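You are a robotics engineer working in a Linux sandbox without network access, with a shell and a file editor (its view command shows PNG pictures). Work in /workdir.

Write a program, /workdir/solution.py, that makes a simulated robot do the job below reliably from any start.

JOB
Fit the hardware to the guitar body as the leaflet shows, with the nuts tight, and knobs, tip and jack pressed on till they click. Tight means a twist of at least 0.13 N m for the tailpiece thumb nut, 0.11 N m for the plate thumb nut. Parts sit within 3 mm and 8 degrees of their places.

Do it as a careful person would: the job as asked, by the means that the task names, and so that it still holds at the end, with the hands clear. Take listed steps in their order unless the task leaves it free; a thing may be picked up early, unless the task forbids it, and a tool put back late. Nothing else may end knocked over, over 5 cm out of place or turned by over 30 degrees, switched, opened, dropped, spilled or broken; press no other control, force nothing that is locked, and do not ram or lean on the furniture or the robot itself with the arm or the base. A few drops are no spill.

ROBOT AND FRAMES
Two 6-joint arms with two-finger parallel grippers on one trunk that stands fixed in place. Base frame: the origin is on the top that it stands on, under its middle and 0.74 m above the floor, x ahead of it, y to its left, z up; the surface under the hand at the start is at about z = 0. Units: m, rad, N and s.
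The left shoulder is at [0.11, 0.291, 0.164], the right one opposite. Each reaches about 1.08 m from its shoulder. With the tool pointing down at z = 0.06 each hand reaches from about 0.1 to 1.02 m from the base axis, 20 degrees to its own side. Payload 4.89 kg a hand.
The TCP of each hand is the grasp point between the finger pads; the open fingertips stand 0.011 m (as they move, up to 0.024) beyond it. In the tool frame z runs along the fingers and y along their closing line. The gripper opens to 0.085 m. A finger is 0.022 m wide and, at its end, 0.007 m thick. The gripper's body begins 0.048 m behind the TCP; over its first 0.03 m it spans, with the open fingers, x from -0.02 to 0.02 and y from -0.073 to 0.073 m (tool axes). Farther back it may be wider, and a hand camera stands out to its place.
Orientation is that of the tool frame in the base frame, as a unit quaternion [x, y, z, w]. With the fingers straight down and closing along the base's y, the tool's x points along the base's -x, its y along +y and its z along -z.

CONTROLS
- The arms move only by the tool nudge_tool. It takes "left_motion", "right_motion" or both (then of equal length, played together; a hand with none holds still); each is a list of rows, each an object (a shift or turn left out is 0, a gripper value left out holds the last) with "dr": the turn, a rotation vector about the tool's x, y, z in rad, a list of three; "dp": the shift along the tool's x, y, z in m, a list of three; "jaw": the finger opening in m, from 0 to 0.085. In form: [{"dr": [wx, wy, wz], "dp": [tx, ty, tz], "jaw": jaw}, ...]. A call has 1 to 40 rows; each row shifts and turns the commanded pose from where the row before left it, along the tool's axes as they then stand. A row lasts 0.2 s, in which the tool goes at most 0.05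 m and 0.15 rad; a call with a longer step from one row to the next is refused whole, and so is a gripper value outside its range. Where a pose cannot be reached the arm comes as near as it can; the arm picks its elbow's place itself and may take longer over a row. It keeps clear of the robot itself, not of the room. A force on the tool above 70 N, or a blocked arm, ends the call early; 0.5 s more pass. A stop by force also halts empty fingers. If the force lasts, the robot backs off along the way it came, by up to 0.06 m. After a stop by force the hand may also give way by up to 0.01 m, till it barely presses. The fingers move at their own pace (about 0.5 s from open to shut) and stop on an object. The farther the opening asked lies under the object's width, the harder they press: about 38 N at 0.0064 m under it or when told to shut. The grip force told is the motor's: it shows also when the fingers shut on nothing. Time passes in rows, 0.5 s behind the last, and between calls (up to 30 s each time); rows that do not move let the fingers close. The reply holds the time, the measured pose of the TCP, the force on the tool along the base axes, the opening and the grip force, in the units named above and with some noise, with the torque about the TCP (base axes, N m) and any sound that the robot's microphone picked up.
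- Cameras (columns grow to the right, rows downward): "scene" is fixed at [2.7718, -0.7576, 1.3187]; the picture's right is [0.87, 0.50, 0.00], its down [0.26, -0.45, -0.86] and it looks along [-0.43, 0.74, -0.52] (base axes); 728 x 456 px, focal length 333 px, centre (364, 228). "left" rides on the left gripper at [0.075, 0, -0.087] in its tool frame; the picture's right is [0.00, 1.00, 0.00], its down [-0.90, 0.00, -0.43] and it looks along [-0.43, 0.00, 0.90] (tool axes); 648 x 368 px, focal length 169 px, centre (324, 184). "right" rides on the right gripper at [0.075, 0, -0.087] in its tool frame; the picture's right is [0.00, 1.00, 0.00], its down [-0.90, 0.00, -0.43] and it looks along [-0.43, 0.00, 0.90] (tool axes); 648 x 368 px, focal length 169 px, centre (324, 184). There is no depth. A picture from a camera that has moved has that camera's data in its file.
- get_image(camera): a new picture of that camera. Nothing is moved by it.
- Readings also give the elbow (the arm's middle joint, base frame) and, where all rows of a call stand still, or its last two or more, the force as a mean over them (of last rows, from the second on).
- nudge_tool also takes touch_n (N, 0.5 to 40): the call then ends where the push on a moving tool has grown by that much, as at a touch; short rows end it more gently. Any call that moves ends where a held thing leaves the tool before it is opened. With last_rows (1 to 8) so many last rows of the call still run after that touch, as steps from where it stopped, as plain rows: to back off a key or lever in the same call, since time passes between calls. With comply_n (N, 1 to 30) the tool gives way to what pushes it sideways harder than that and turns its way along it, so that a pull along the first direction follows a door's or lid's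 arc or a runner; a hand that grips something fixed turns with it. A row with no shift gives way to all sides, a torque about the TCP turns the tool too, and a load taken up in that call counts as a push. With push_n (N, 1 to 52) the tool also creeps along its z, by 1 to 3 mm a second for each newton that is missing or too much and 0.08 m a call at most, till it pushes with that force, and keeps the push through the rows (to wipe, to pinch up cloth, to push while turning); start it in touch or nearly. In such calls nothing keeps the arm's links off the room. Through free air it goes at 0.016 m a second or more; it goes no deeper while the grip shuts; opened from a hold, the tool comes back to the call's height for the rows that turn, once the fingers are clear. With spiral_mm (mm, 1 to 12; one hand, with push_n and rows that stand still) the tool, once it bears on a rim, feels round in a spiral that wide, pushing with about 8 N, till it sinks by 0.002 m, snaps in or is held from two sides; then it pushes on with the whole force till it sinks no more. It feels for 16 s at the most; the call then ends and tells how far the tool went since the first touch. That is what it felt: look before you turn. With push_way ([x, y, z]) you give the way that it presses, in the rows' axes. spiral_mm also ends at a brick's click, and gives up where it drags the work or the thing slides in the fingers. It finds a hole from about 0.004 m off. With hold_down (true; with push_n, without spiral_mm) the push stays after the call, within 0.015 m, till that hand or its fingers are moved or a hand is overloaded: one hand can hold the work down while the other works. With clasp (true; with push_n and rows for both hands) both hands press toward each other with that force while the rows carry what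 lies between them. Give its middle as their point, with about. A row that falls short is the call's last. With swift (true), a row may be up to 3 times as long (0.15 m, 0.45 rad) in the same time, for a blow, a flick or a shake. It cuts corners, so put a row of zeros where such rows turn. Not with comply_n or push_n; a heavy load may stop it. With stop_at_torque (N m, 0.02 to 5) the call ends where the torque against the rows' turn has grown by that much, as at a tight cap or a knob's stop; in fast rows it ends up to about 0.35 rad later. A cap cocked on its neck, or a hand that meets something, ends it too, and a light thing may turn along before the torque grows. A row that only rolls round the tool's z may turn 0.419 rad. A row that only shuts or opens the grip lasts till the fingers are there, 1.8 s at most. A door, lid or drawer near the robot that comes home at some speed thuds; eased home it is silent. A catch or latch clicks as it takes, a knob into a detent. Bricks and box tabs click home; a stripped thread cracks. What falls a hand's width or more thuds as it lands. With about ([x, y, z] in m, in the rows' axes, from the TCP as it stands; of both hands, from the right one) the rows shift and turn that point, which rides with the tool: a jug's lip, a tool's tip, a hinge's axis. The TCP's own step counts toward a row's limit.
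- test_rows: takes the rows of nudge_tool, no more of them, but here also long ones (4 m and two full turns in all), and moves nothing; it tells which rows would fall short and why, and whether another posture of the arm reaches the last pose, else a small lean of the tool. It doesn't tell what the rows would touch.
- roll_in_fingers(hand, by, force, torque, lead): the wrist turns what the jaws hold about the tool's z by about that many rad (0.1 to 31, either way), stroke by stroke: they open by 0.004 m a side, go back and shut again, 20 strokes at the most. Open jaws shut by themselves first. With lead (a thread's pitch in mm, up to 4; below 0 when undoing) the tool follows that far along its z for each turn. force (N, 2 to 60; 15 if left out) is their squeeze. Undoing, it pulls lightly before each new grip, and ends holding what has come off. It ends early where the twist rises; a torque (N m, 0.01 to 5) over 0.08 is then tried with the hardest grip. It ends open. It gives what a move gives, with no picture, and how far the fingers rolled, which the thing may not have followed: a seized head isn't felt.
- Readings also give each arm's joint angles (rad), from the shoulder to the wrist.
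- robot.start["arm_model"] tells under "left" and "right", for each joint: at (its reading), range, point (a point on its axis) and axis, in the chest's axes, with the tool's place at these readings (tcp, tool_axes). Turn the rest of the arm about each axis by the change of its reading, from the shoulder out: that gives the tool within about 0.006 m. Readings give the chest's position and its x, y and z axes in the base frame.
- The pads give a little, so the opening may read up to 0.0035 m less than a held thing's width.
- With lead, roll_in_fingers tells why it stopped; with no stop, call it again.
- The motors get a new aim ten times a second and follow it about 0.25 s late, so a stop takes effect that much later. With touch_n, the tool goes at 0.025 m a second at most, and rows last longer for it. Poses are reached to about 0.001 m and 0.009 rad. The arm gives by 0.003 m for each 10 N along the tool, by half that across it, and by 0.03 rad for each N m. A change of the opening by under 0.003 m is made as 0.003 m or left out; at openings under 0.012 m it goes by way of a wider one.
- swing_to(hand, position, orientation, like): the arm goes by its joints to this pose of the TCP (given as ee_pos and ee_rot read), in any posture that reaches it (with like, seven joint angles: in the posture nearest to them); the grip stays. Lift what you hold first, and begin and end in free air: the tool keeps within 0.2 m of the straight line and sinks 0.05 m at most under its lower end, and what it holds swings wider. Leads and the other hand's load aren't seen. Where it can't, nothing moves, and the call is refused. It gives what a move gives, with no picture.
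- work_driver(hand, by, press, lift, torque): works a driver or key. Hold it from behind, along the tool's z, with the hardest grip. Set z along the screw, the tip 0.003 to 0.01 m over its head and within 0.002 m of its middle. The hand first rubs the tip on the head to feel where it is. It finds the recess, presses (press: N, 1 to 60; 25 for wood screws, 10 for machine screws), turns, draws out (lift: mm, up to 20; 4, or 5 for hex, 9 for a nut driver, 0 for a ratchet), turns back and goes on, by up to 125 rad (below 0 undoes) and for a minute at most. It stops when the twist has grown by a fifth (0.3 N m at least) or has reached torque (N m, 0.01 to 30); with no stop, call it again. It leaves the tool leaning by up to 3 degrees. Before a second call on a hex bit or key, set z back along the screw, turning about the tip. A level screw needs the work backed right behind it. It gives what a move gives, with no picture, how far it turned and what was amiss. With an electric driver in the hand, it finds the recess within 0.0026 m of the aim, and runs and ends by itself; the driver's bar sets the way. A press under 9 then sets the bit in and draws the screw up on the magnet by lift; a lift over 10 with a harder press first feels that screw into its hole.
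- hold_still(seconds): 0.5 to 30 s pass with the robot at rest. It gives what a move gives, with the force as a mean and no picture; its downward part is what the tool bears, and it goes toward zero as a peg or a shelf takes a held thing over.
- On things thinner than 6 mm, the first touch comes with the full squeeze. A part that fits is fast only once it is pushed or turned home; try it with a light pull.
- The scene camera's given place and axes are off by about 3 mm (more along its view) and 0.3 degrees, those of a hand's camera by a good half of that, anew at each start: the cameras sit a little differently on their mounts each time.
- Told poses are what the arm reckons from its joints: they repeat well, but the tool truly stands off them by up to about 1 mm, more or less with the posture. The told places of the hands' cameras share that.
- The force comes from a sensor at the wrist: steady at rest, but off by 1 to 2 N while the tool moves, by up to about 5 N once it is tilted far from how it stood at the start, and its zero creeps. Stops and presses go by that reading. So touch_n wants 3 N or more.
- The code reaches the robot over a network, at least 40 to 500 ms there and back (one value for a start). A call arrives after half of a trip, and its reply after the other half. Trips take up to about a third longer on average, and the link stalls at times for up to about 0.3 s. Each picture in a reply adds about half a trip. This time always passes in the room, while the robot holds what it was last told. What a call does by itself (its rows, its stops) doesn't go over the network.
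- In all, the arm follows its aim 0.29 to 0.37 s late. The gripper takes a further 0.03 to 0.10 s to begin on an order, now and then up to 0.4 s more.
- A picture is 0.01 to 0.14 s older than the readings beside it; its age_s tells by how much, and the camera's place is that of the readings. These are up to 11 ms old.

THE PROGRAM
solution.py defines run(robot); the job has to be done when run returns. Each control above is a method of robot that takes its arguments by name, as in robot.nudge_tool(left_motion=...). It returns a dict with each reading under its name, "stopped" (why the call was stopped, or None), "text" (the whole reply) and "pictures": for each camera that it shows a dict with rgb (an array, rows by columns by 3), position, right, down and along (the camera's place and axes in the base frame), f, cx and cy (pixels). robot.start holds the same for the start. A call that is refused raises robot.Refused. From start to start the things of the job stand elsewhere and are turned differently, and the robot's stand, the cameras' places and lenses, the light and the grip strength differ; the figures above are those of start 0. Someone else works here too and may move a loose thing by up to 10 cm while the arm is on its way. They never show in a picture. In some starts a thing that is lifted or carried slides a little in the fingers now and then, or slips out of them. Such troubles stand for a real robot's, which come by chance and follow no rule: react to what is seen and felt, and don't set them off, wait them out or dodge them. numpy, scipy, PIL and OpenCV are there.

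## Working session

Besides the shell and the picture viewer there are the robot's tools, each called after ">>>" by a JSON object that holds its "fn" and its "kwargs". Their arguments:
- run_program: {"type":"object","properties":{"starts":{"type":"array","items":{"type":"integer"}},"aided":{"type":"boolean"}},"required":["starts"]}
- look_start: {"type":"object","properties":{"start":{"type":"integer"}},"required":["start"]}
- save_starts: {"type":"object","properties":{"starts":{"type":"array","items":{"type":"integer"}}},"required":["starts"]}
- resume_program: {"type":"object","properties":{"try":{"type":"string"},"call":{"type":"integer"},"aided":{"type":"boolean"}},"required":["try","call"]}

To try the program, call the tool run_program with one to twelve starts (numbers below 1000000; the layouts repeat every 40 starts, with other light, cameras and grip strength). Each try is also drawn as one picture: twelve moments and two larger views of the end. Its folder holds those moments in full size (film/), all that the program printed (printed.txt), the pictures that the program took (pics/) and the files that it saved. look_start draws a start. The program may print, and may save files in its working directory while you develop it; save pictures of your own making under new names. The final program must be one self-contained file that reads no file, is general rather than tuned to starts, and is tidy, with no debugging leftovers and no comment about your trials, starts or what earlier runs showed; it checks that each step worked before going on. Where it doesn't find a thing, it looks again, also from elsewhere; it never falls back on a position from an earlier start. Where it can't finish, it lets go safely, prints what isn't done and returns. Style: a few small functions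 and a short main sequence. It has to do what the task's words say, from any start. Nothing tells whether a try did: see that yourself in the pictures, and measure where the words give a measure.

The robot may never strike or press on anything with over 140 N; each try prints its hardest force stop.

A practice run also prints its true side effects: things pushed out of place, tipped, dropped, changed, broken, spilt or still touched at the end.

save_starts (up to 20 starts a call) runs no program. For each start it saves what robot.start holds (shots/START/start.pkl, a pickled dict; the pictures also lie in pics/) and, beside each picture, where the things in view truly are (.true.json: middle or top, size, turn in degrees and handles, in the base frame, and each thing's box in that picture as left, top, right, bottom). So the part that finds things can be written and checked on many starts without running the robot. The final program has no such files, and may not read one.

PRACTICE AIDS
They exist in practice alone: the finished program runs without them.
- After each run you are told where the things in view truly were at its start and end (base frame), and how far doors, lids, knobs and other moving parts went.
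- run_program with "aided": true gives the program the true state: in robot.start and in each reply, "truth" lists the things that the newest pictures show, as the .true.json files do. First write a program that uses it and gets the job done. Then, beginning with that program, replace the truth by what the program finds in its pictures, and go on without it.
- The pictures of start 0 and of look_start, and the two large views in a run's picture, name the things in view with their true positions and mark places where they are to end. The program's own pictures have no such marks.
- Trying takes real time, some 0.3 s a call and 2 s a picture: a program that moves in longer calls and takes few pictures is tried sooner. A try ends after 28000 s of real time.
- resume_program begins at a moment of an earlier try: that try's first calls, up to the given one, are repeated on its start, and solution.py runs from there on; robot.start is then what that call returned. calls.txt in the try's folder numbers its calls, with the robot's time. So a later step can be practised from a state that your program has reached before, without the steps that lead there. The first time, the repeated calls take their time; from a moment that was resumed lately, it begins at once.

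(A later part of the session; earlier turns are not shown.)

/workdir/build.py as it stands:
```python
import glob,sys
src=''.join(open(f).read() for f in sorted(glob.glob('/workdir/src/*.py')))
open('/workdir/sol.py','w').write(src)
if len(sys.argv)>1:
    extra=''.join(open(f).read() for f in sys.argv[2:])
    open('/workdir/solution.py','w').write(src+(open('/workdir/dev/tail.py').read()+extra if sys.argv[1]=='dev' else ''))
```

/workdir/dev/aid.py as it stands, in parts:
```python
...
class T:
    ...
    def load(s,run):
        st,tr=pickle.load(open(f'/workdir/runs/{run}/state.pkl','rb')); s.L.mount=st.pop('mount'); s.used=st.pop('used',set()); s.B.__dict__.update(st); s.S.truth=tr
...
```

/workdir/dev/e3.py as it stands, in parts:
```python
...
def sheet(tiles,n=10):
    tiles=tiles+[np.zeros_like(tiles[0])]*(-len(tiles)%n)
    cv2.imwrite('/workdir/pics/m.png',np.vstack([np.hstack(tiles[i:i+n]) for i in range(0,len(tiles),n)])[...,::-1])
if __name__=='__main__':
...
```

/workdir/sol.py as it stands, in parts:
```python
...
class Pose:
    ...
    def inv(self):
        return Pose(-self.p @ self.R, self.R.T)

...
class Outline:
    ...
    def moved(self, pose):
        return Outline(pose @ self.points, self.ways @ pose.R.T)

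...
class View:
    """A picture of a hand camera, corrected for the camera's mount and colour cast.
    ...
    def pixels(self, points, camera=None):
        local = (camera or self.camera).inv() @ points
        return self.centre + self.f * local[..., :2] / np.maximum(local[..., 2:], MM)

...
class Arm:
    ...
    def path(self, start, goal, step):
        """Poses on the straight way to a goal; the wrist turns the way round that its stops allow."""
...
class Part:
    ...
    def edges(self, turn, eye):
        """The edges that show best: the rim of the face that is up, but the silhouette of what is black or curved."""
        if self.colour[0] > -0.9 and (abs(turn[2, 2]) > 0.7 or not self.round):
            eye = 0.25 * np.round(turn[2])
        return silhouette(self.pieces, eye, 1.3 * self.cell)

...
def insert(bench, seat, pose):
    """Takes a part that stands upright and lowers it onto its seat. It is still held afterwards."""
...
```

```bash
cd /workdir; cat > dev/notes.sh <<'E'
#!/bin/bash
# notes.sh run [from_seat] [to_seat]
grep -E "^#|heard|leant|FORCE|left the tool" runs/$1/log.txt | sed -E 's/^([0-9]+) t[0-9]+ nudge ([lr]) (\[[^]]*\]).*left the tool.*/\1 DROP \3/; s/^([0-9]+) t[0-9]+ .*(FORCE [0-9]+).*/\1 \2/; s/^([0-9]+) t[0-9]+ .*(heard[^]]*).*/\1 \2/; s/the left arm did not get there.*left the tool.*/drop/; s/the right arm did not get there.*left the tool.*/drop/; s/^# //; s/  +/ /g; s/\[ /[/g; s/ \]/]/g; s/true tilt/tt/; s/\.( |\])/\1/g' | cut -c1-150 | tr '\n' '|' | sed -E 's/\|[0-9]+ =====/\n=====/g' | awk -v a=${2:--1} -v b=${3:-99} '{n=($1=="=====")?$2:-1; if(n>=a&&n<=b)print}'
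E
bash dev/notes.sh 028_start33
```

```text
10 touch [0.2 0.3 0.3]|26 prepared [0.5665 0.196 0.0435] zero 0.3 mount [-0.9 -1.1 -2.9] [0.85 0.84 0.93] [0.87 0.87 0.97]
===== 0 cream pickup t51|38 survey [0.56 -0.18] 6|42 see 0 1.00 /0.65 [665 -255 19] tilt 1 [0.87 0.99 3.57] err [-1.3 0.3 -3.7] tt 0|45 touch [-0 -0 -0.1]|47 grasped right w 34.8|49 touch [1.5 0.4 -3.4]|51 relaid|56 see 1 0.77 /0.51 [482 120 57] tilt 2 [0.76 0.89 3.31] err [-0.7 0.7 -0.6] tt 0|58 measure [-0.5 -0.3 0.1] [0.85 0.86 3.98] err [-1.2 0.4 -0.5] tt 0|61 touch [-0.3 0.1 -0.2]|63 grasped left w 34.8|74 touch [0.6 0.1 -0.1]|74 landed|80 touch [0.2 -0.6 -0.4]
===== 1 black pickup t146|86 see 2 0.41 /0.33 [623 -139 18] tilt 5 [0.6 0.62 2.92] err [0.8 0 -5.3] tt 0|89 touch [0.1 0.1 0]|91 grasped right w 36.0|93 touch [-0.4 -0.3 -4.3]|95 relaid|100 see 3 0.49 /0.35 [481 118 55] tilt 2 [0.7 0.67 2.07] err [-0.5 1.7 -3.5] tt 0|102 measure [-0.3 -0.1 3] [0.64 0.9 3.19] err [-0.8 1.6 -0.5] tt 0|105 touch [0.2 -0.1 -0.3]|107 grasped left w 34.8|115 touch [0 -0 15.7]|116 spiral 10 [2.2 -0.7 -15.7] |116 landed|122 touch [0.1 0.3 -0.4]
===== 2 pickup ring t231|128 see 4 1.06 /0.46 [533 -139 13] tilt 0 [0.9 0.93 3.12] err [-0.7 0.3 -0] tt 0|131 touch [0.6 -0.2 0.4]|133 grasped right w 50.0|135 touch [0.5 0.2 1.1]|137 relaid|142 see 5 0.63 /0.41 [481 117 48] tilt 0 [0.62 0.84 2.59] err [-0.6 0.5 -0.5] tt 0|144 measure [0.2 0.1 0] [0.51 0.82 2.86] err [-0.4 0.5 -0.5] tt 0|147 touch [0 -0.5 -0.1]|149 grasped left w 50.0|159 touch [0.4 0.2 12.1]|160 spiral 10 [0 -0.4 -12.4] |160 landed|166 touch [0.3 0.4 -0.2]
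===== 3 pickup ring t322|172 see 6 0.99 /0.45 [448 -139 11] tilt 0 [0.94 0.93 3.24] err [-0.5 0.3 -1.9] tt 0|175 touch [0.2 -0 -0.2]|177 grasped right w 50.0|179 touch [0.5 0.2 -1.1]|181 relaid|186 see 7 0.65 /0.46 [482 117 48] tilt 0 [0.59 0.91 2.55] err [-1.3 0.5 -0.5] tt 0|188 measure [-0.3 0.5 0] [0.5 0.88 2.91] err [-1.6 1 -0.5] tt 0|191 touch [0.1 0.1 -0.2]|193 grasped left w 50.0|201 touch [-0.1 -0.3 11.6]|202 spiral 10 [0.7 -0.3 -12.2] |202 landed|208 touch [0.1 -0.2 -0.2]
===== 4 bridge collar t411|219 leaflet [214 228] -> [178 20]|231 survey [0.56 0.55] 6|235 see 8 0.92 /0.59 [683 511 13] tilt 0 [0.76 0.91 5.12] err [-0.4 0.3 0] tt 0|237 measure [-0.2 -0.2 0] [1 0.8 5.21] err [-0.6 0.2 0] tt 0|240 touch [0.6 0.5 0.1]|242 grasped left w 14.0|247 touch [0.3 -0.2 0.2]|247 landed|253 touch [0.2 0.4 -0.1]
===== 5 bridge collar t492|258 see 9 0.93 /0.59 [698 476 13] tilt 0 [0.72 0.96 5.12] err [-0.5 0.4 0] tt 0|260 measure [-0.4 0.2 0] [0.9 0.78 4.97] err [-0.8 0.6 0] tt 0|263 touch [0.4 -0.4 0.4]|265 grasped left w 14.8|271 touch [0.5 -0.7 0]|271 landed|277 touch [0.2 0 -0.4]
===== 6 tailpiece t536|283 see 10 0.49 /0.49 [757 -205 9] tilt 90 [0.7 0.85 0.5] err [-1.3 -0.1 -0] tt 90|286 touch [0.3 -0.4 0.9]|288 grasped right w 12.8|290 touch [0.2 0.5 1]|292 relaid|297 see 11 0.34 /0.26 [480 117 50] tilt 87 [0.72 0.64 0.5] err [-1.7 -1.1 -3] tt 90|300 touch [-0.1 0.1 -0.1]|302 grasped left w 13.2|304 touch [0.7 -0.2 0.8]|308 relaid|312 see 12 0.43 /0.41 [554 360 52] tilt 90 [0.81 0.64 0.5] err [0 0 -0.5] tt 90|315 touch [-0.3 -0 0.2]|317 grasped left w 13.2|319 touch [0.4 0.7 0.8]|323 relaid|327 see 13 0.59 /0.48 [553 374 48] tilt 1 [0.69 0.74 3.89] err [-0 0.2 -2.4] tt 180|329 measure [-0.7 -0.2 2.4] [0.83 0.88 3.34] err [-0.7 -0.1 -0] tt 180|332 touch [0.7 -0 0.3]|334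 grasped left w 18.0|339 touch [-0 0.1 -0.2]|339 landed|345 touch [-0.1 0.6 -0.5]
===== 7 guitar bridge t668|351 see 14 0.79 /0.56 [546 -259 13] tilt 1 [0.8 0.92 2.29] err [-1.1 -0.2 -3.4] tt 0|354 touch [-0.4 -0.5 1]|356 grasped right w 14.0|358 touch [-0.9 0.5 -1.4]|360 relaid|365 see 15 0.63 /0.43 [480 119 50] tilt 0 [0.67 0.78 2.5] err [-1.4 0.2 -0.5] tt 0|367 measure [-0 0.1 0] [1 0.79 2.53] err [-1.4 0.3 -0.5] tt 0|370 touch [0.2 -0.2 -0.3]|372 grasped left w 14.0|377 touch [0.4 -0.5 0.1]|377 landed|383 touch [-0.2 -0 -0.3]
===== 8 tailpiece thumb nut t743|388 see 16 1.18 /0.79 [646 593 14] tilt 0 [0.92 0.96 5.32] err [-0.3 0.7 -0.5] tt 0|390 measure [-0.4 -0.3 0] [0.94 0.91 5.87] err [-0.7 0.4 -0.5] tt 0|393 touch [0.1 0.1 0.1]|395 grasped left w 18.4|404 touch [-0.1 -0.2 0.2]|404 landed|418 touch [-0 0.2 -0.6]
===== 9 tailpiece thumb nut t945|423 see 17 1.21 /0.62 [649 522 14] tilt 0 [0.93 0.97 5.27] err [-0.5 0.4 -0.5] tt 0|425 measure [-0.2 -0.2 0] [0.92 0.94 6.28] err [-0.7 0.1 -0.5] tt 0|428 touch [0.2 -0.2 -0.2]|430 grasped left w 18.8|436 touch [-0.2 -0.3 0.3]|436 landed|450 touch [-0.3 0.4 -0.5]
===== 10 barrel jack t1152|455 see 18 0.99 /0.34 [532 609 19] tilt 0 [0.78 0.94 5.81] err [-0.5 0.1 -1] tt 0|457 measure [-0 0.4 -0] [0.72 0.94 5.22] err [-0.5 0.5 -1] tt 0|460 touch [0.4 -0.3 -0.7]|462 grasped left w 20.8|472 touch [-0.2 -0.3 5]|473 spiral 10 [-2.2 1.8 -8.6] |473 landed|477 body moved [-0.3 1.2] 0.35|479 touch [0.8 -0.2 1.9]|480 heard: snap'|480 push 15 [-0.2 -0.3 -2.5] SNAP|485 touch [-0.6 0.3 -0.6]
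===== 11 control plate t1216|490 see 19 0.66 /0.31 [569 457 25] tilt 12 [0.73 0.82 2.71] err [-0.7 -1.3 1.1] tt 0|492 measure [0 0.8 -1.1] [0.59 0.92 3.44] err [-0.7 -0.5 0] tt 0|495 touch [0.4 0.2 0.1]|497 grasped left w 34.0|502 touch [0 0.1 -0.3]|502 landed|506 body moved [1 0.1] -0.14|508 touch [0.3 0.2 -0.1]
===== 12 plate thumb nut t1258|513 see 20 0.60 /0.36 [682 606 14] tilt 0 [0.67 0.7 3.64] err [-0.2 0.5 -0] tt 0|515 measure [-0.1 0.5 0] [0.55 0.79 3.01] err [-0.3 1.1 -0] tt 0|518 touch [-0.2 0.4 0]|520 grasped left w 14.8|530 touch [-0.2 -0.3 3.8]|531 spiral 10 [-0.2 -0.7 -4] |531 landed|543 body moved [-0.8 1] -0.22|545 touch [0.2 -0.5 -0.4]
===== 13 plate thumb nut t1465|550 see 21 0.51 /0.29 [565 565 14] tilt 0 [0.63 0.62 3.99] err [-0.1 -0.1 -0] tt 0|552 measure [0.1 -0.3 0] [0.52 0.97 2.97] err [-0 -0.4 -0] tt 0|555 touch [0.3 0.2 -0.8]|557 grasped left w 14.8|562 touch [0.2 -0.6 2.5]|563 spiral 10 [-0.1 -1.1 -2.9] |563 landed|577 touch [0 -0.1 -0.4]
===== 14 switch tip t1662|582 see 22 0.59 /0.56 [721 539 15] tilt 90 [0.87 0.82 0.5] err [-1.3 -1.1 -0.3] tt 90|586 see 23 0.86 /0.75 [721 540 15] tilt 90 [0.89 0.78 2.8] err [-0.6 0.3 -0.3] tt 90|589 touch [-0.2 -0.3 0.1]|591 grasped left w 11.6|593 touch [-0.6 0.6 1.1]|595 relaid|599 see 24 0.74 /0.41 [551 370 52] tilt 0 [0.93 0.96 0.5] |601 measure [0.1 -0.3 0] [1 0.77 0.5] |604 touch [0.3 0.1 -0.2]|606 grasped left w 11.6|612 touch [-0.1 -0.3 0.3]|612 landed|618 touch [0.1 0.8 5.8]|619 push 15 [0.6 -0.2 -2.3] |620 heard: snap'|620 push 25 [0.4 0.1 -4.3] SNAP|625 touch [-0.2 -0.3 -0.3]
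===== 15 guitar knob t1752|630 see 25 0.63 /0.25 [527 569 18] tilt 0 [0.9 0.84 0.5] err [-0.6 0.2 -0.5] tt 0|632 measure [0.3 0.2 0] [0.9 0.85 0.5] err [-0.3 0.3 -0.5] tt 0|635 touch [0.5 -0.2 -0.3]|637 grasped left w 19.6|649 touch [0.3 -0.6 0]|649 landed|655 touch [-0.2 -0.3 1]|656 push 15 [0.3 -0.1 -0.4] |657 heard: snap'|657 push 25 [0.1 -0.1 -1.1] SNAP|662 touch [-0.1 0.5 -0.2]
===== 16 guitar knob t1818|667 see 26 0.67 /0.26 [544 522 18] tilt 0 [0.95 0.85 0.5] err [-0.4 0.2 -0.5] tt 0|669 measure [-0.1 -0.1 0] [0.92 0.88 0.5] err [-0.5 0.1 -0.5] tt 0|672 touch [-0 0.3 -0.3]|674 grasped left w 20.0|684 touch [-0.4 -0.8 9.5]|685 spiral 10 [0.5 -1.1 -9.2] |685 landed|691 touch [-0.2 0.3 1]|692 push 15 [0.3 0.1 -0.3] |693 heard: snap'|693 push 25 [0.2 0.1 -1] SNAP|698 touch [-0.5 0.6 -0.3]
===== 17 guitar knob t1887|703 see 27 0.65 /0.26 [490 522 18] tilt 0 [0.9 0.86 0.5] err [-0.5 0 -0.5] tt 0|705 measure [0.2 0.1 0] [0.92 0.88 0.5] err [-0.3 0.2 -0.5] tt 0|708 touch [0.1 0.2 -0.1]|710 grasped left w 20.0|723 touch [0.2 -0.6 0.2]|723 landed|729 touch [0 0.1 0.9]|730 heard: snap'|730 push 15 [-0.2 -0.4 -1.4] SNAP|735 touch [-0.1 -0.1 -0.1]|737 let go|747 leaflet [178 20] -> [208 228]|
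```

```bash
cd /workdir; bash dev/notes.sh 028_start0; echo; bash dev/notes.sh 028_start10 0 2 | cut -c1-3800
```

```text
10 touch [1.5 0.5 0.4]|26 prepared [0.5606 0.2935 0.0435] zero 0.4 mount [0.8 0.3 -3.9] [0.87 0.86 0.92] [0.9 0.86 0.89]
===== 0 cream pickup t52|38 survey [0.56 -0.09] 6|42 see 0 0.83 /0.55 [733 -31 21] tilt 3 [0.77 0.95 3.19] err [0.1 -1.5 -1.6] tt 0|45 touch [-0.7 0.2 -0.1]|47 grasped right w 35.1|49 touch [0.6 -0.8 -0.2]|51 relaid|56 see 1 0.87 /0.63 [471 219 57] tilt 0 [0.77 0.99 1.86] err [-0.9 -1.2 -0.5] tt 0|58 measure [-0.3 0.3 0] [0.96 0.94 3.83] err [-1.2 -0.9 -0.5] tt 0|61 touch [-0.6 0.3 0.2]|63 grasped left w 34.9|69 touch [0.5 0.2 -0.1]|69 landed|75 touch [0.6 0.3 -0.4]
===== 1 black pickup t144|81 see 2 0.49 /0.34 [624 -39 20] tilt 1 [0.69 0.61 3.76] err [1 -1.1 -3.5] tt 0|84 touch [0.1 -0.1 -0.4]|86 grasped right w 35.1|88 touch [0.2 0.6 -3.2]|90 relaid|95 see 3 0.41 /0.27 [470 220 56] tilt 5 [0.68 0.52 4.25] err [-2.7 -0.8 -2.2] tt 0|97 measure [1 0 1.7] [0.75 0.91 3.54] err [-1.7 -0.7 -0.5] tt 0|100 touch [-0.4 0.1 -0.8]|102 grasped left w 22.0|112 touch [0.2 -0.2 -2]|112 TROUBLE in insert the black pickup did not go onto its seat|113 let go|117 see 4 0.13 /0.09 [561 295 42] tilt 0 [0.6 0.19 2.34] err [89.8 73.2 -16.1] tt 0|127 survey [0.56 0.29] 4|131 see 5 0.45 /0.29 [469 222 56] tilt 5 [0.69 0.55 4.45] err [-2.3 0.1 -1.8] tt 0|133 measure [1.4 -0.3 1.3] [0.65 0.9 3.45] err [-0.9 -0.2 -0.5] tt 0|136 touch [-0.1 -0.1 0.3]|138 grasped left w 34.9|149 touch [-0.1 0.1 -0.2]|149 landed|155 touch [-0.7 0 -0.3]
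===== 2 pickup ring t287|161 see 6 1.21 /0.44 [535 -38 13] tilt 0 [0.97 0.99 3.16] err [0.4 -1.2 -0] tt 0|164 touch [-0.1 -0.6 0.3]|166 grasped right w 50.0|168 touch [0.3 0.8 1.6]|170 relaid|175 see 7 0.94 /0.61 [471 221 48] tilt 0 [0.79 0.96 2.67] err [-1.2 -1.4 -0.5] tt 0|177 measure [0 0.2 0] [0.74 0.95 2.8] err [-1.2 -1.2 -0.5] tt 0|180 touch [0.5 0.3 -0.2]|182 grasped left w 50.0|185 DROP [559.9 293.1 99.6]|185 TROUBLE in insert drop|186 let go|190 see 8 0.56 /0.37 [568 303 55] tilt 4 [0.51 0.96 4.32] err [-1.8 -1.8 -3.2] tt 15|192 measure [0.1 0.5 2.7] [0.47 0.89 4.41] err [-1.7 -1.3 -0.5] tt 15|195 touch [0.2 -0.1 0.1]|197 TROUBLE in grasp the fingers did not close on the pickup ring|198 let go|202 see 9 0.57 /0.33 [568 312 49] tilt 4 [0.53 0.91 4.41] err [-1.5 -0.2 -7.5] tt 16|204 measure [-1.5 0.5 -2] [0.42 0.91 4.2] err [-3 0.3 -9.5] tt 16|207 touch [0.6 -0.2 7.4]|209 TROUBLE in grasp the fingers did not close on the pickup ring|210 let go|214 see 10 0.62 /0.39 [571 330 49] tilt 5 [0.59 0.92 3.62] err [-1.1 -0.4 -8.3] tt 15|216 measure [-1.8 0.1 -1.2] [0.38 0.91 4.23] err [-2.9 -0.3 -9.5] tt 15|219 touch [-0.6 -0.2 7.3]|221 TROUBLE in grasp the fingers did not close on the pickup ring|222 let go|226 see 11 0.58 /0.39 [571 347 49] tilt 5 [0.55 0.91 3.28] err [-2 -0.1 -8.3] tt 15|228 measure [-1.7 -0.7 -1.2] [0.32 0.91 4.01] err [-3.7 -0.8 -9.5] tt 15|231 touch [0.4 0.1 7.5]|233 TROUBLE in grasp the fingers did not close on the pickup ring|234 let go|238 see 12 0.87 /0.31 [573 363 57] tilt 15 [0.77 0.98 3.44] err [-1.5 -1.3 0.4] tt 15|248 leaflet [186 196] -> [184 21]|251 touch [0.3 -0.7 0.4]|253 grasped left w 50.0|256 DROP [556.6 464.7 68.2]|256 touch [0.4 -0.7 1.8]|258 relaid|262 see 13 0.18 /0.15 [556 469 78] tilt 90 [0.3 0.72 0.5] err [-1.6 3 9.5] tt 90|268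 body moved [4.1 51.2] -1.27|276 survey [0.56 0.47] 4|285 see 14 0.08 /0.08 [600 585 30] tilt 87 [0.16 0.68 0.5] err [-4.2 102.3 -18.3] tt 180|289 see 15 0.11 /0.11 [556 589 25] tilt 90 [0.21 0.64 0.5] err [-48 105.8 -23] tt 180|294 see 16 1.16 /0.43 [449 -37 13] tilt 0 [0.92 0.99 3.36] err [0.5 -2.1 -0] tt 0|297 touch [0.4 -0 0.3]|299 grasped right w 50.0|301 touch [0.4 0.3 1.2]|303 relaid|308 see 17 0.90 /0.61 [474 273 48] tilt 0 [0.75 0.99 2.57] err [-1.3 -1.2 -0.5] tt 0|310 measure [0.1 0.1 0] [0.77 0.97 2.78] err [-1.2 -1 -0.5] tt 0|313 touch [-0.3 -0.1 0.2]|315 grasped left w 50.0|317 body moved [2.3 -0.4] -0.53|322 touch [-0.5 0.5 11.8]|323 DROP [568.7 344.4 80.1]|323 spiral 10 [2.4 -0.3 1.4] |323 TROUBLE in insert the pickup ring did not go onto its seat|323 TROUBLE in fit_part the pickup ring could not be found or fitted|324 DROP [567.8 345.6 115.3]|324 let go|334 leaflet [184 21] -> [178 192]|

===== 0 cream pickup t50|38 survey [0.56 -0.13] 6|42 see 0 0.92 /0.69 [444 -222 22] tilt 25 [0.93 0.97 1.72] err [-1.2 -0.4 2.1] tt 26|45 touch [0 0.6 -0.1]|47 grasped right w 35.3|49 touch [1.4 -0.5 3.5]|51 relaid|56 see 1 0.74 /0.52 [540 172 57] tilt 2 [0.7 0.99 2.19] err [-1.2 -1.9 -0.9] tt 0|58 measure [-0.2 -0.3 0.4] [0.75 0.99 3.79] err [-1.4 -2.1 -0.5] tt 0|61 touch [-0.1 -0.1 -0.3]|63 grasped left w 34.7|64 DROP [595.1 219.2 125]|64 TROUBLE in track_body drop|65 let go|69 see 2 0.26 /0.23 [569 199 49] tilt 89 [0.42 0.84 0.5] err [4.3 0.5 -8.8] tt 0|79 survey [0.6 0.22] 4|83 see 3 0.81 /0.55 [564 197 57] tilt 0 [0.67 0.99 2.67] err [-1.2 -1.9 -0.5] tt 0|85 measure [-0.2 0.2 0] [0.77 1 3.61] err [-1.4 -1.7 -0.5] tt 0|88 touch [0 0.2 0.2]|90 grasped left w 34.7|101 touch [-0.5 0.2 -0.3]|101 landed|107 touch [0.4 -0.6 -0.2]
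===== 1 black pickup t175|113 see 4 0.41 /0.28 [670 -89 23] tilt 0 [0.52 0.62 3.33] err [-1.9 -0.4 0] tt 0|116 touch [0.1 -0.1 -0.2]|118 TROUBLE in grasp the fingers did not close on the black pickup|119 let go|123 see 5 0.00|135 survey [0.67 -0.09] 4|139 see 6 0.58 /0.43 [724 -96 23] tilt 0 [0.66 0.67 3.84] err [-1.7 -0.4 0] tt 0|142 touch [0.2 -0.3 0.4]|144 DROP [724.2 -96.5 70.2]|144 TROUBLE in grasp drop|145 let go|149 see 7 0.54 /0.35 [722 -95 23] tilt 0 [0.62 0.67 3.82] err [-2.1 -0.1 0] tt 0|152 touch [0.3 -0.3 0.9]|154 grasped right w 34.7|156 touch [-0.4 0.1 1.2]|158 relaid|163 see 8 0.42 /0.30 [538 173 55] tilt 2 [0.62 0.58 4.09] err [-1.9 -0.9 -2.8] tt 0|165 measure [0.3 0.2 2.3] [0.64 0.91 2.69] err [-1.6 -0.7 -0.5] tt 0|168 touch [0.1 0 0.1]|170 grasped left w 34.7|175 touch [0.5 0.5 4]|176 touch [0.8 0.6 4.1]|176 TROUBLE in insert the black pickup did not go onto its seat|179 touch [0.3 -0.5 6]|181 let go|185 see 9 0.43 /0.33 [617 421 56] tilt 1 [0.59 0.66 2.67] err [-0.6 -1.7 -2.5] tt 0|187 measure [0.7 -0.1 2] [0.56 0.82 3.72] err [0.2 -1.9 -0.5] tt 0|190 touch [0.1 -0.1 -0.1]|192 grasped left w 35.3|200 touch [0.7 0.3 13.6]|201 touch [0.8 -0.1 4.2]|201 TROUBLE in insert the black pickup did not go onto its seat|204 touch [0 0.9 5.8]|206 let go|210 see 10 0.40 /0.27 [616 422 55] tilt 3 [0.61 0.6 2.64] err [-0.8 -2.1 -2.9] tt 0|212 measure [0.5 0.2 2.4] [0.45 0.8 3.76] err [-0.3 -1.9 -0.5] tt 0|215 touch [0.3 -0.6 0.4]|217 grasped left w 35.3|230 touch [0.2 0.2 -0.2]|230 landed|236 touch [0.1 -0 -0.3]
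===== 2 pickup ring t400|242 see 11 0.52 /0.23 [495 -88 13] tilt 0 [0.46 0.91 2.85] err [-2.6 0.5 -0] tt 0|245 touch [0.2 0.2 -0.2]|247 grasped right w 49.9|248 DROP [504.4 -34.9 200.4]|248 TROUBLE in relay drop|249 let go|253 see 12 0.11 /0.05 [502 -29 35] tilt 102 [0.56 0.26 0.5] err [-58.8 67.2 14.6] tt 170|265 survey [0.5 -0.03] 4|269 see 13 0.27 /0.20 [581 -89 17] tilt 168 [0.42 0.84 0.5] err [-2.6 0.2 3.6] tt 0|273 see 14 0.23 /0.20 [559 -98 18] tilt 175 [0.42 0.74 0.5] err [-1.9 -2.5 -1.8] tt 170|277 see 15 0.32 /0.21 [581 -91 13] tilt 0 [0.4 0.91 0.6] err [-2.9 -1.6 -0] tt 0|281 see 16 0.27 /0.25 [583 -89 16] tilt 3 [0.51 0.91 0.47] err [-1.1 0.1 3.4] tt 0|285 see 17 0.16 /0.15 [537 -97 38] tilt 87 [0.46 0.46 0.5] err [-24.1 -0.6 18.3] tt 170|289 see 18 0.35 /0.21 [581 -91 13] tilt 0 [0.41 0.91 0.79] err [-2.7 -1.6 -0] tt 0|292 touch [-0 0.5 0.7]|294 grasped right w 49.9|296 touch [1.1 0.3 10.7]|298 relaid|303 see 19 0.57 /0.42 [539 174 54] tilt 6 [0.55 0.91 2.94] err [-0.9 -1.2 0.6] tt 6|305 measure [-0.7 -1.6 -6.1] [0.34 0.9 3.4] err [-1.6 -2.9 -5.5] tt 6|308 touch [0.5 -0.3 0.1]|310 grasped left w 50.5|320 touch [0.7 -0.1 17.1]|321 spiral 10 [2.4 -0.8 -2.7] |321 TROUBLE in insert the pickup ring did not go onto its seat|324 touch [-0.1 -0.2 -11.3]|326 let go|330 see 20 0.56 /0.39 [619 422 54] tilt 6 [0.55 0.94 2.31] err [-0.8 -1.1 0.5] tt 6|332 measure [-1.5 -0.2 -6] [0.34 0.95 2.72] err [-2.3 -1.4 -5.5] tt 6|335 touch [-0.1 0.6 0.3]|337 grasped left w 50.8|343 body moved [-4.9 18.3] -1.08|346 touch [0.3 -0.3 12]|347 spiral 10 [0 -3.3 -0.1] |347 TROUBLE in insert the pickup ring did not go onto its seat|350 touch [0.3 -0.6 -17.2]|352 let go|356 see 21 0.65 /0.47 [619 440 55] tilt 8 [0.64 0.94 2.4] err [-0.3 -1.3 1.6] tt 7|358 measure [-1.5 -1 -7.1] [0.37 0.83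 2.88] err [-1.8 -2.3 -5.5] tt 7|361 touch [-0 0.1 -0.2]|363 grasped left w 50.5|373 touch [-0.4 0.1 12.1]|374 spiral 10 [2.8 -0.3 -0.1] |374 TROUBLE in insert the pickup ring did not go onto its seat|377 touch [1 -0.2 -17.4]|379 let go|383 see 22 0.61 /0.43 [619 440 54] tilt 7 [0.6 0.94 2.4] err [-1.3 -1.9 1.4] tt 7|385 measure [0.1 -0.6 -6.9] [0.34 0.82 2.87] err [-1.2 -2.5 -5.5] tt 7|388 touch [0.1 0.1 0.2]|390 grasped left w 50.8|395 touch [-0.3 0.3 11.7]|396 spiral 10 [2.7 -0.2 -0.1] |396 TROUBLE in insert the pickup ring did not go onto its seat|399 touch [0.1 -0.9 -17.2]|401 let go|405 see 23 0.68 /0.48 [617 439 55] tilt 7 [0.65 0.96 2.46] err [-1.3 -2 1.6] tt 7|407 measure [-0.4 -0.5 -7.1] [0.31 0.81 2.84] err [-1.7 -2.6 -5.5] tt 7|410 touch [0.3 0.1 0.3]|412 grasped left w 50.8|418 touch [0.1 0 11.8]|419 spiral 10 [0.2 -2.5 -0.1] |419 TROUBLE in insert the pickup ring did not go onto its seat|422 touch [0.1 -1.1 -16.7]|424 let go|428 see 24 0.59 /0.42 [617 439 54] tilt 7 [0.57 0.95 2.39] err [-1.6 -2.2 1.2] tt 7|430 measure [-1.5 -0.6 -6.7] [0.3 0.82 2.89] err [-3.1 -2.8 -5.5] tt 7|433 touch [-0 -0.1 -0.6]|435 grasped left w 50.5|440 touch [0.1 -0.2 12]|441 spiral 10 [0.2 -2.9 -0.2] |441 TROUBLE in insert the pickup ring did not go onto its seat|444 touch [0.4 -0.6 -17.9]|446 let go|450 see 25 0.67 /0.44 [619 439 54] tilt 7 [0.66 0.93 2.44] err [-0.5 -1.5 1.3] tt 7|452 measure [-1.7 0 -6.8] [0.36 0.95 3.18] err [-2.2 -1.5 -5.5] tt 7|455 touch [0.1 -0.3 -0]|457 grasped left w 50.5|462 touch [-0.1 0.2 12.1]|463 spiral 10 [2.9 -0.1 -0.1] |463 TROUBLE in insert the pickup ring did not go onto its seat|463 TROUBLE in fit_part the pickup ring could not be found or fitted|466 touch [0.2 -0.8 -17.2]|468 let go|470 leaflet [230 236] -> [232 236]|
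```

```bash
cd /workdir; show(){ grep -v "^#" runs/$1/log.txt | awk -v a=$2 -v b=$3 '$1>=a&&$1<=b' | sed -E 's/  +/ /g; s/\[ /[/g; s/stopped in row ([0-9]+) \(\w+ hand\): the held thing left the tool[^[]*/DROP r\1 /' | cut -c1-130; echo; }; show 028_start0 101 104; show 028_start0 181 186; show 028_start10 62 65;  show 028_start10 115 119; show 028_start10 142 145; show 028_start10 169 176; show 028_start10 246 249; bash dev/notes.sh 028_start25 3 3 | cut -c1-1200
```

```text
101 t203 nudge l [471.7 220.8 84.9] 89.5 f [0.3 0.2 -0.6] w34.9 g38 
102 t205 nudge l [471.3 220.5 105.2] 89.5 f [-0.1 -0.1 -1.4] w22.0 g3 
103 t208 nudge l [616.1 333.6 133. ] -0.3 f [-0.4 -0.1 -0.7] w85.3 g0 
104 picture left

181 t352 nudge l [470.7 221. 66.2] 88.8 f [-0.1 0.6 -0.4] w50.0 g37 
182 t354 nudge l [470.6 220.9 85.9] 88.8 f [-0.1 0.1 -1.2] w50.0 g38 
183 t357 nudge l [615.9 333.4 133.8] -0.1 f [-0.1 -0.1 -1. ] w50.0 g38 
184 picture left
185 t359 nudge l [559.9 293.1 99.6] -0.5 f [-0.1 0.1 -0.5] w0.0 g28 DROP r3 
186 t360 nudge l [559.7 293.3 140.1] -0.5 f [-0.1 -0.1 -0.2] w0.0 g28 

62 t112 nudge l [539.5 171.8 84.2] 90.6 f [-0.8 0.2 2.5] w35.3 g38 
63 t114 nudge l [539.4 172. 104.5] 90.6 f [0.3 -0.1 -1.2] w34.7 g37 
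64 t115 nudge l [595.1 219.2 125. ] 55.7 f [0. -0.3 0.6] w0.0 g31 DROP r6 
65 t116 nudge l [594.7 219.3 165.6] 55.8 f [0.2 -0.1 -0.2] w0.0 g30 

115 t195 nudge r [670. -89.6 64.4] 89.7 f [0. -0.6 0.1] w49.3 g0 
116 t198 nudge r [670.2 -89.5 50.1] 89.7 f [0.4 -0.3 0. ] w49.3 g0 {'touch_n': 5} 
117 t199 nudge r [670.2 -89.5 50. ] 89.7 f [0.4 -0.1 0.1] w0.0 g31 
118 t200 nudge r [670.2 -89.5 49.9] 89.7 f [0.2 -0.1 0.1] w9.9 g0 
119 t201 nudge r [670. -89.7 90.7] 89.7 f [0. -0.2 -0.4] w9.9 g0 

142 t244 nudge r [724.5 -96.7 50.7] 92.4 f [0.6 -0.3 -0.1] w49.3 g0 {'touch_n': 5} 
143 t246 nudge r [724.4 -96.8 50.9] 92.4 f [0.5 -0.6 -0.2] w34.7 g37 
144 t247 nudge r [724.2 -96.5 70.2] 92.4 f [0.1 -0.4 -0.6] w0.0 g20 DROP r2 
145 t248 nudge r [724.2 -96.2 110.2] 92.4 f [0.2 -0.9 -0.5] w0.0 g30 

169 t297 nudge l [538.6 173.3 84.7] 91.3 f [-0.1 -0.5 0.6] w34.7 g38 
170 t298 nudge l [538.4 173.5 104.6] 91.3 f [0.5 0.2 -0.6] w34.7 g38 
171 t302 nudge l [680.5 291.4 132.8] 1.3 f [-0.1 -0.3 -0.8] w34.7 g38 
172 picture left
173 t303 nudge l [626. 251. 105.5] 1.4 f [0. -0.1 -0.6] w34.7 g38 
174 t304 nudge l [626.2 250.3 90.6] 1.4 f [-0.1 -0.2 -0.7] w34.7 g37 
175 t308 nudge l [626.7 250.9 73.1] 1.1 f [0.6 0.8 0.7] w34.7 g38 {'touch_n': 5} TOUCH r16 
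176 t310 nudge l [627. 251. 73.2] 1.1 f [0.2 0.2 0.9] w34.7 g37 {'touch_n': 10} TOUCH r5 

246 t427 nudge r [495.7 -88.3 31.5] 89.4 f [0.5 -0.7 0.2] w49.9 g38 
247 t428 nudge r [495.5 -88.1 51.2] 89.4 f [0.6 -0.1 -0.7] w49.9 g38 
248 t430 nudge r [504.4 -34.9 200.4] 89.9 f [0.1 -0.9 -0.3] w0.0 g31 DROP r6 ['heard: thud']
249 t431 nudge r [504. -34.9 240.8] 89.8 f [0.4 -0.6 -0.5] w0.0 g31 

===== 3 pickup ring t330|169 see 6 0.94 /0.66 [393 4 13] tilt 7 [0.93 0.99 1.7] err [-0.1 -1.7 2.3] tt 8|172 touch [-0.4 0.1 -0.3]|174 grasped right w 50.1|176 touch [0.4 -0 2.5]|178 relaid|183 see 7 0.83 /0.56 [485 271 48] tilt 0 [0.7 1 2.18] err [-0.2 -1.2 -0.5] tt 0|185 measure [0.4 0.1 0] [0.58 0.98 2.31] err [0.2 -1.1 -0.5] tt 0|188 touch [0.1 -0.1 -0.2]|190 grasped left w 50.1|193 DROP [572.5 265.8 120.1]|193 TROUBLE in insert drop|194 let go|198 see 8 0.09 /0.08 [569 263 51] tilt 166 [0.32 0.39 0.5] err [-21 -45.8 -3.4] tt 14|208 survey [0.57 0.27] 4|212 see 9 0.91 /0.64 [590 308 55] tilt 13 [0.87 0.98 2.09] err [0.1 -1.2 0.5] tt 14|215 touch [-0.4 -1.7 9]|217 TROUBLE in grasp the fingers did not close on the pickup ring|218 let go|222 see 10 0.90 /0.67 [590 309 55] tilt 14 [0.92 0.96 1.72] err [0 -1.1 0.7] tt 15|225 touch [1 -2.3 9.6]|227 TROUBLE in grasp the fingers did not close on the pickup ring|228 let go|232 see 11 0.93 /0.69 [590 309 54] tilt 15 [0.95 0.97 1.76] err [0.1 -1.2 0.4] tt 15|235 touch [0.2 -2.3 9.7]|237 TROUBLE in grasp the fingers did not close on the pickup ring|238 let go|242 see 12 0.86 /0.63 [590 309 54] tilt 15 [0.86 0.98 1.75] err [0.3 -1.3 0.1] tt
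```

```bash
cd /workdir; bash dev/notes.sh 028_start5 2 7 | cut -c1-2300; bash dev/notes.sh 028_start1 4 4 | cut -c1-1800
```

```text
===== 2 pickup ring t235|121 see 4 0.62 /0.31 [549 20 13] tilt 0 [0.49 0.99 3.31] err [2.9 -1.1 -0] tt 0|124 touch [0 -0.4 -0.4]|126 grasped right w 50.0|128 touch [0.1 -0.2 -0]|130 relaid|135 see 5 1.02 /0.70 [481 267 48] tilt 0 [0.85 0.99 2.49] err [0.1 -1.3 -0.5] tt 0|137 measure [-0.1 0.5 0] [0.98 0.99 2.69] err [-0 -0.8 -0.5] tt 0|140 touch [0.2 0.6 1.3]|143 grasped left w 50.0|151 touch [-0 -0.6 11.5]|152 spiral 10 [1.4 0.6 -6.3] |152 TROUBLE in insert the pickup ring did not go onto its seat|155 touch [0.8 -0.2 -11.2]|157 let go|167 leaflet [188 260] -> [174 14]|171 see 6 1.09 /0.59 [562 512 48] tilt 0 [0.89 0.99 2.69] err [-0.1 -0.4 -0.5] tt 0|173 measure [0.3 0 0] [0.92 1 3.05] err [0.2 -0.3 -0.5] tt 0|176 touch [0.2 0 0.1]|178 grasped left w 50.0|186 touch [-0.5 0 -0.3]|186 landed|192 touch [0.3 -0.5 -0.1]
===== 3 pickup ring t395|198 see 7 0.66 /0.32 [411 20 13] tilt 0 [0.58 0.99 1.9] err [3.1 -1.1 -0] tt 0|201 touch [0.2 -0.1 -0.4]|203 grasped right w 50.0|205 touch [0.6 0.3 0.8]|207 relaid|212 see 8 1.10 /0.71 [482 266 48] tilt 0 [0.91 0.99 2.5] err [0.6 -0.7 -0.5] tt 0|214 measure [-0.1 0.1 0] [0.96 0.99 2.58] err [0.5 -0.6 -0.5] tt 0|217 touch [0.2 0.1 1.9]|219 grasped left w 50.0|230 touch [0.2 -0.3 11.7]|231 spiral 10 [-2.5 2.3 -12.9] |231 landed|235 body moved [1.5 -0] 0.29|237 touch [1 -0.7 -0.5]
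===== 4 bridge collar t495|250 survey [0.56 0.69] 6|254 see 9 0.81 /0.58 [724 747 13] tilt 0 [0.62 0.95 6.14] err [0.3 -1.4 0] tt 0|256 measure [-0.1 0.2 0] [0.86 0.96 6.41] err [0.2 -1.1 0] tt 0|259 touch [0.4 0.3 -0.2]|261 grasped left w 14.0|274 touch [-0.2 0.2 20.7]|275 spiral 10 [-1.1 1.4 -20.5] |275 landed|281 touch [0.2 -0.3 -0.1]
===== 5 bridge collar t564|286 see 10 0.90 /0.58 [640 680 13] tilt 0 [0.69 0.96 6.04] err [0.1 -0.5 0] tt 0|288 measure [-0.1 -0.6 0] [0.93 0.98 6] err [0 -1.1 0] tt 0|291 touch [-0.1 -0.1 -0.3]|293 grasped left w 14.0|301 touch [0.4 -0 20.7]|302 spiral 10 [-0.4 2 -20.5] |302 landed|308 touch [0.2 -1.4 -0.1]
===== 6 tailpiece t615|314 see 11 0.51 /0.40 [410 -96 12] tilt 2 [0.63 0.84 1.33] err [3.1 1.2 -4.2] tt 0|317 touch [0.1 -0.3 -0]|319 grasped right w 18.0|321 touch [-2.1 0.2 -1.9]|323 relaid|328 see 12 0.62 /0.38 [481 263 50] tilt 0 [0.78 0.6 5.11] err [0.7 -0.4 -0] tt 0|330 measure [0.1 -0.1 0] [1 0.94 3.86] err [0.8 -0.5 -0] tt 0|333 touch [0.1 0.8 -0.1]|335 grasped left w 18.0|348 touch [-0.5 0.4 21.2]|349 spiral 10 [-0.4 0.3 -21.5] |349 landed|355 touch [-0.7 -0.2 -0.3]
===== 7 guitar bridge t704|361 see 13 0.65 /0.49 [745 -139 7] tilt 90 [0.77 0.88 0.86] err [1.6 -2.3 -0] tt 90|364 touch [0.1 -0.3 0.3]|366 grasped right w 14.0|368 touch [1.2 1.7 0.8]|370 relaid|375 see 14 0.45 /0.34 [484 265 50] tilt 90 [0.54 0.78 1.36] err [0.1 -1.6 -0.5] tt 90|378 touch [-0.3 0.4 -0.4]|380 grasped left w 14.0|382 touch [0.9 -1 2.9]|386 relaid|390 see 15 0.53 /0.42 [565 508 51] tilt 96 [0.63 0.82 1.78] err [-0.3 0.9 0.2] tt 90|393 touch [0.1 0.5 0]|395 grasped left w 14.4|397 touch [-0.3 0.2 2.9]|401 relaid|405 see 16 0.52 /0.43 [561 504 52] tilt 95 [0.61 0.82 1.87] err [-1.2 0.2 1] tt 90|408 touch [0.2 0.1 -0.6]|410 grasped left w 14.0|412 touch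 [0.2 -0.2 2.8]|416 relaid|420 see 17 0.54 /0.42 [564 504 52] tilt 95 [0.63 0.82 1.87] err [0.9 0.3 0.9] tt 90|423 touch [-0 -0.5 0.4]|425 TROUBLE in grasp the fingers did not close on the guitar bridge|426 let go|430 see 18 0.49 /0.41 [563 504 50] tilt 90 [0.57 0.81 1.34] err [-0.2 -0.7 -0.5] tt 90|433 touch [0.2 -0.4 -0]|435 grasped left w 14.0|437 touch [-0.2 0.6 2.8]|441 relaid|445 see 19 0.53 /0.42 [562 510 51] tilt 97 [0.63 0.8 1.91] err [0.1 0.9 0.2] tt 90|448 touch [-0.5 0.6 -0.4]|450 grasped left w 14.4|452 touch [0.7 0.5 2.7]|456 relaid|460 see 20 0.54 /0.43 [563 505 51] tilt 95 [0.64 0.82 1.85] err [0.5 -0.2 -0.3] tt 90|463 touch [0.1 -0.4 -0.3]|465 grasped left w 14.0|467 touch [-0.1 0.4 2.8]|471 relaid|475 see 21 0.56 /0.42 [561 509 51] tilt 96 [0.67 0.81 1.92] err [0.4 0.3 -0.2] tt 90|478 touch [-0.1 -0.1 -0.2]|480 grasped left w 14.4|482 touch [0.4 0.2 2.8]|486 relaid|486 TROUBLE in fit_part the guitar bridge could not be found or fitted|487 let go|497 leaflet [174 14] -> [178 260]|
===== 4 bridge collar t412|213 survey [0.56 0.56] 5|217 see 8 0.84 /0.51 [764 546 13] tilt 0 [0.69 0.91 5.08] err [1.3 1.1 0] tt 0|227 leaflet [252 145] -> [184 20]|229 measure [0.3 0.6 0] [1 0.61 5.04] err [1.6 1.7 0] tt 0|232 touch [0.1 0.3 0.4]|234 grasped left w 14.8|239 touch [-0.7 0.3 -0.1]|239 landed|245 touch [-0.2 0.3 9.1]|249 touch [-0.2 0.3 -0.1]|251 TROUBLE in grasp the fingers did not close on the bridge collar|252 let go|256 see 9 0.91 /0.51 [640 253 48] tilt 0 [0.86 0.81 4.25] err [2.1 1.7 -0.5] tt 0|258 TROUBLE in measure the bridge collar is no longer where it was seen|259 let go|263 see 10 0.00|265 TROUBLE in survey a place is out of reach of the left arm|266 let go|270 see 11 0.82 /0.50 [640 253 48] tilt 0 [0.86 0.72 4.17] err [2.3 1.6 -0.5] tt 0|272 TROUBLE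 in measure the bridge collar is no longer where it was seen|273 let go|277 see 12 0.00|279 TROUBLE in survey a place is out of reach of the left arm|280 let go|284 see 13 0.78 /0.44 [640 253 48] tilt 0 [0.88 0.68 4.06] err [2.3 1.5 -0.5] tt 0|286 TROUBLE in measure the bridge collar is no longer where it was seen|287 let go|291 see 14 0.00|293 TROUBLE in survey a place is out of reach of the left arm|294 let go|298 see 15 0.66 /0.36 [641 253 48] tilt 0 [0.76 0.65 5.23] err [2.6 1.6 -0.5] tt 0|300 TROUBLE in measure the bridge collar is no longer where it was seen|301 let go|305 see 16 0.00|307 TROUBLE in survey a place is out of reach of the left arm|307 TROUBLE in fit_part the bridge collar could not be found or fitted|308 let go|318 leaflet [184 20] -> [246 140]|
```

```bash
cd /workdir
cat > dev/ev.py <<'E'
import sys; sys.path.insert(0,'/workdir')
import pickle,json,warnings,glob,os; warnings.simplefilter('ignore')
import sol; from sol import *
np.set_printoptions(suppress=True,precision=4,linewidth=220)
BY={v.name:v for v in vars(sol).values() if isinstance(v,Part)}
def view(run,n,side='left',mp=np.zeros(3),mR=np.eye(3),bal=np.ones(3),zero=0):
    b=f'/workdir/runs/{run}/pics/{n:03d}_{side}'; d=json.load(open(b+'.json')); d['rgb']=cv2.imread(b+'.png')[...,::-1]
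    return View(d,Pose(mp,mR),bal,zero)
def events(run): return pickle.load(open(f'/workdir/runs/{run}/events.pkl','rb'))
def views(run,e): return [view(run,*i) for i in e['views']]
def tile(v,centre,k,txt='',size=(320,200),part=None,p=None,gain=1):
    c=v.pixels(np.array(centre)); w,h=size
    im=cv2.warpAffine(np.clip(v.rgb*gain,0,255).astype(np.uint8),np.float32([[k,0,-k*c[0]+w/2],[0,k,-k*c[1]+h/2]]),size,flags=cv2.INTER_CUBIC)
    if p is not None:
        for q in (v.pixels(part.edges(p.R,p.inv()@v.camera.p).moved(p).points)-c)*k+[w/2,h/2]: cv2.circle(im,tuple(np.round(q).astype(int)),0,(0,255,255),1)
    cv2.putText(im,txt,(2,12),0,0.4,(255,255,0),1); return im
def sheet(tiles,n=4):
    tiles=tiles+[np.zeros_like(tiles[0])]*(-len(tiles)%n)
    cv2.imwrite('/workdir/pics/m.png',np.vstack([np.hstack(tiles[i:i+n]) for i in range(0,len(tiles),n)])[...,::-1])
def true(e):
    ts=[t for t in e['truth'] if t['name']==e['part']]
    return min(ts,key=lambda t:np.linalg.norm((e['centre']-t['centre'])[:2])) if ts else None
E
python3 - <<'E'
import sys; sys.path.insert(0,'/workdir/dev')
from ev import *
T=[]
for run,i,k,g in (('028_start33',11,2.6,3),('028_start33',12,2.6,3),('028_start33',13,2.6,3),('028_start5',12,2.6,3),('028_start5',15,3,1.3),('028_start10',14,1.8,1),('028_start0',9,1.8,1),('028_start25',9,1.8,1)):
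    e=events(run)[i]
    for v in views(run,e): T.append(tile(v,true(e)['centre'],k,f"{run[9:]} {i} tt{true(e)['tilt']}",(380,190),gain=g))
sheet(T)
E
grep -v "^#" runs/028_start1/log.txt | awk '$1>=239&&$1<=251' | cut -c1-120;  cat runs/028_*/log.txt | grep -o "spiral_mm': 3}.*" | sed -E 's/[0-9.]+/N/g' | sort | uniq -c | cut -c1-420
```

```text
239 t487 nudge l [638.8 252.5  71. ] 90.3 f [-0.4 -1.1  0. ] w14.8 g38 {'touch_n': 5} TOUCH r20 
240 t488 nudge l [638.8 252.5  70.9] 90.3 f [-0.4 -1.2 -0.3] w24.1 g0   
241 t489 nudge l [639.4 252.7 111.5] 90.3 f [ 0.  -1.7 -0.1] w24.1 g0   
242 t492 nudge l [657.7 246.2 133.5] 0.9 f [-1.1 -0.5 -0.4] w85.1 g0   
243 picture left
244 t496 nudge l [639.8 252.2  88. ] -89.0 f [-0.7 -0.6 -0.4] w5.9 g0   
245 t498 nudge l [639.4 252.3  86.3] -89.0 f [-0.8 -0.8 -0.3] w5.9 g0 {'touch_n': 5} TOUCH r5 
246 t498 nudge l [639.8 252.  126.8] -89.0 f [-0.7 -1.   0.1] w5.9 g0   
247 t502 nudge l [639.6 252.2 114.4] -0.2 f [-0.3 -0.9  0.4] w24.1 g0   
248 t503 nudge l [639.5 252.4  93.5] -0.2 f [-0.7 -1.3  0.2] w24.1 g0   
249 t506 nudge l [639.4 252.3  79.8] -0.2 f [-0.7 -0.8  0.3] w24.1 g0 {'touch_n': 5}  
250 t507 nudge l [639.3 251.5  80. ] -0.2 f [ 0.  -3.4  1. ] w4.1 g35   
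251 t508 nudge l [640.2 252.2  80.1] -0.2 f [-1.2 -0.3  0.2] w14.1 g0   
      5 spiral_mm': N}  ['the left tool went since the first touch: [N, -N, -N]']
      1 spiral_mm': N}  ['the left tool went since the first touch: [N, -N, N]']
      1 spiral_mm': N}  ['the left tool went since the first touch: [N, N, -N]']
      3 spiral_mm': N} stopped in row N (left hand): it sank and bears again, or is held from two sides; the commanded pose is now the measured one ['the left tool went since the first touch: [-N, -N, -N]']
      8 spiral_mm': N} stopped in row N (left hand): it sank and bears again, or is held from two sides; the commanded pose is now the measured one ['the left tool went since the first touch: [-N, N, -N]']
      3 spiral_mm': N} stopped in row N (left hand): it sank and bears again, or is held from two sides; the commanded pose is now the measured one ['the left tool went since the first touch: [N, -N, -N]']
      1 spiral_mm': N} stopped in row N (left hand): it sank and bears again, or is held from two sides; the commanded pose is now the measured one ['the left tool went since the first touch: [N, -N, N]']
      1 spiral_mm': N} stopped in row N (left hand): it sank and bears again, or is held from two sides; the commanded pose is now the measured one ['the left tool went since the first touch: [N, N, -N]']
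      1 spiral_mm': N} stopped in row N (left hand): the held thing left the tool; the commanded pose is now the measured one ['the left tool went since the first touch: [N, N, N]']Traceback (most recent call last):
  File "<stdin>", line 6, in <module>
  File "/workdir/dev/ev.py", line 10, in views
    def views(run,e): return [view(run,*i) for i in e['views']]
                              ~~~~^^^^^^^^
  File "/workdir/dev/ev.py", line 7, in view
    b=f'/workdir/runs/{run}/pics/{n:03d}_{side}'; d=json.load(open(b+'.json')); d['rgb']=cv2.imread(b+'.png')[...,::-1]
                                                              ~~~~^^^^^^^^^^^
FileNotFoundError: [Errno 2] No such file or directory: '/workdir/runs/028_start33/pics/296_left.json'
```

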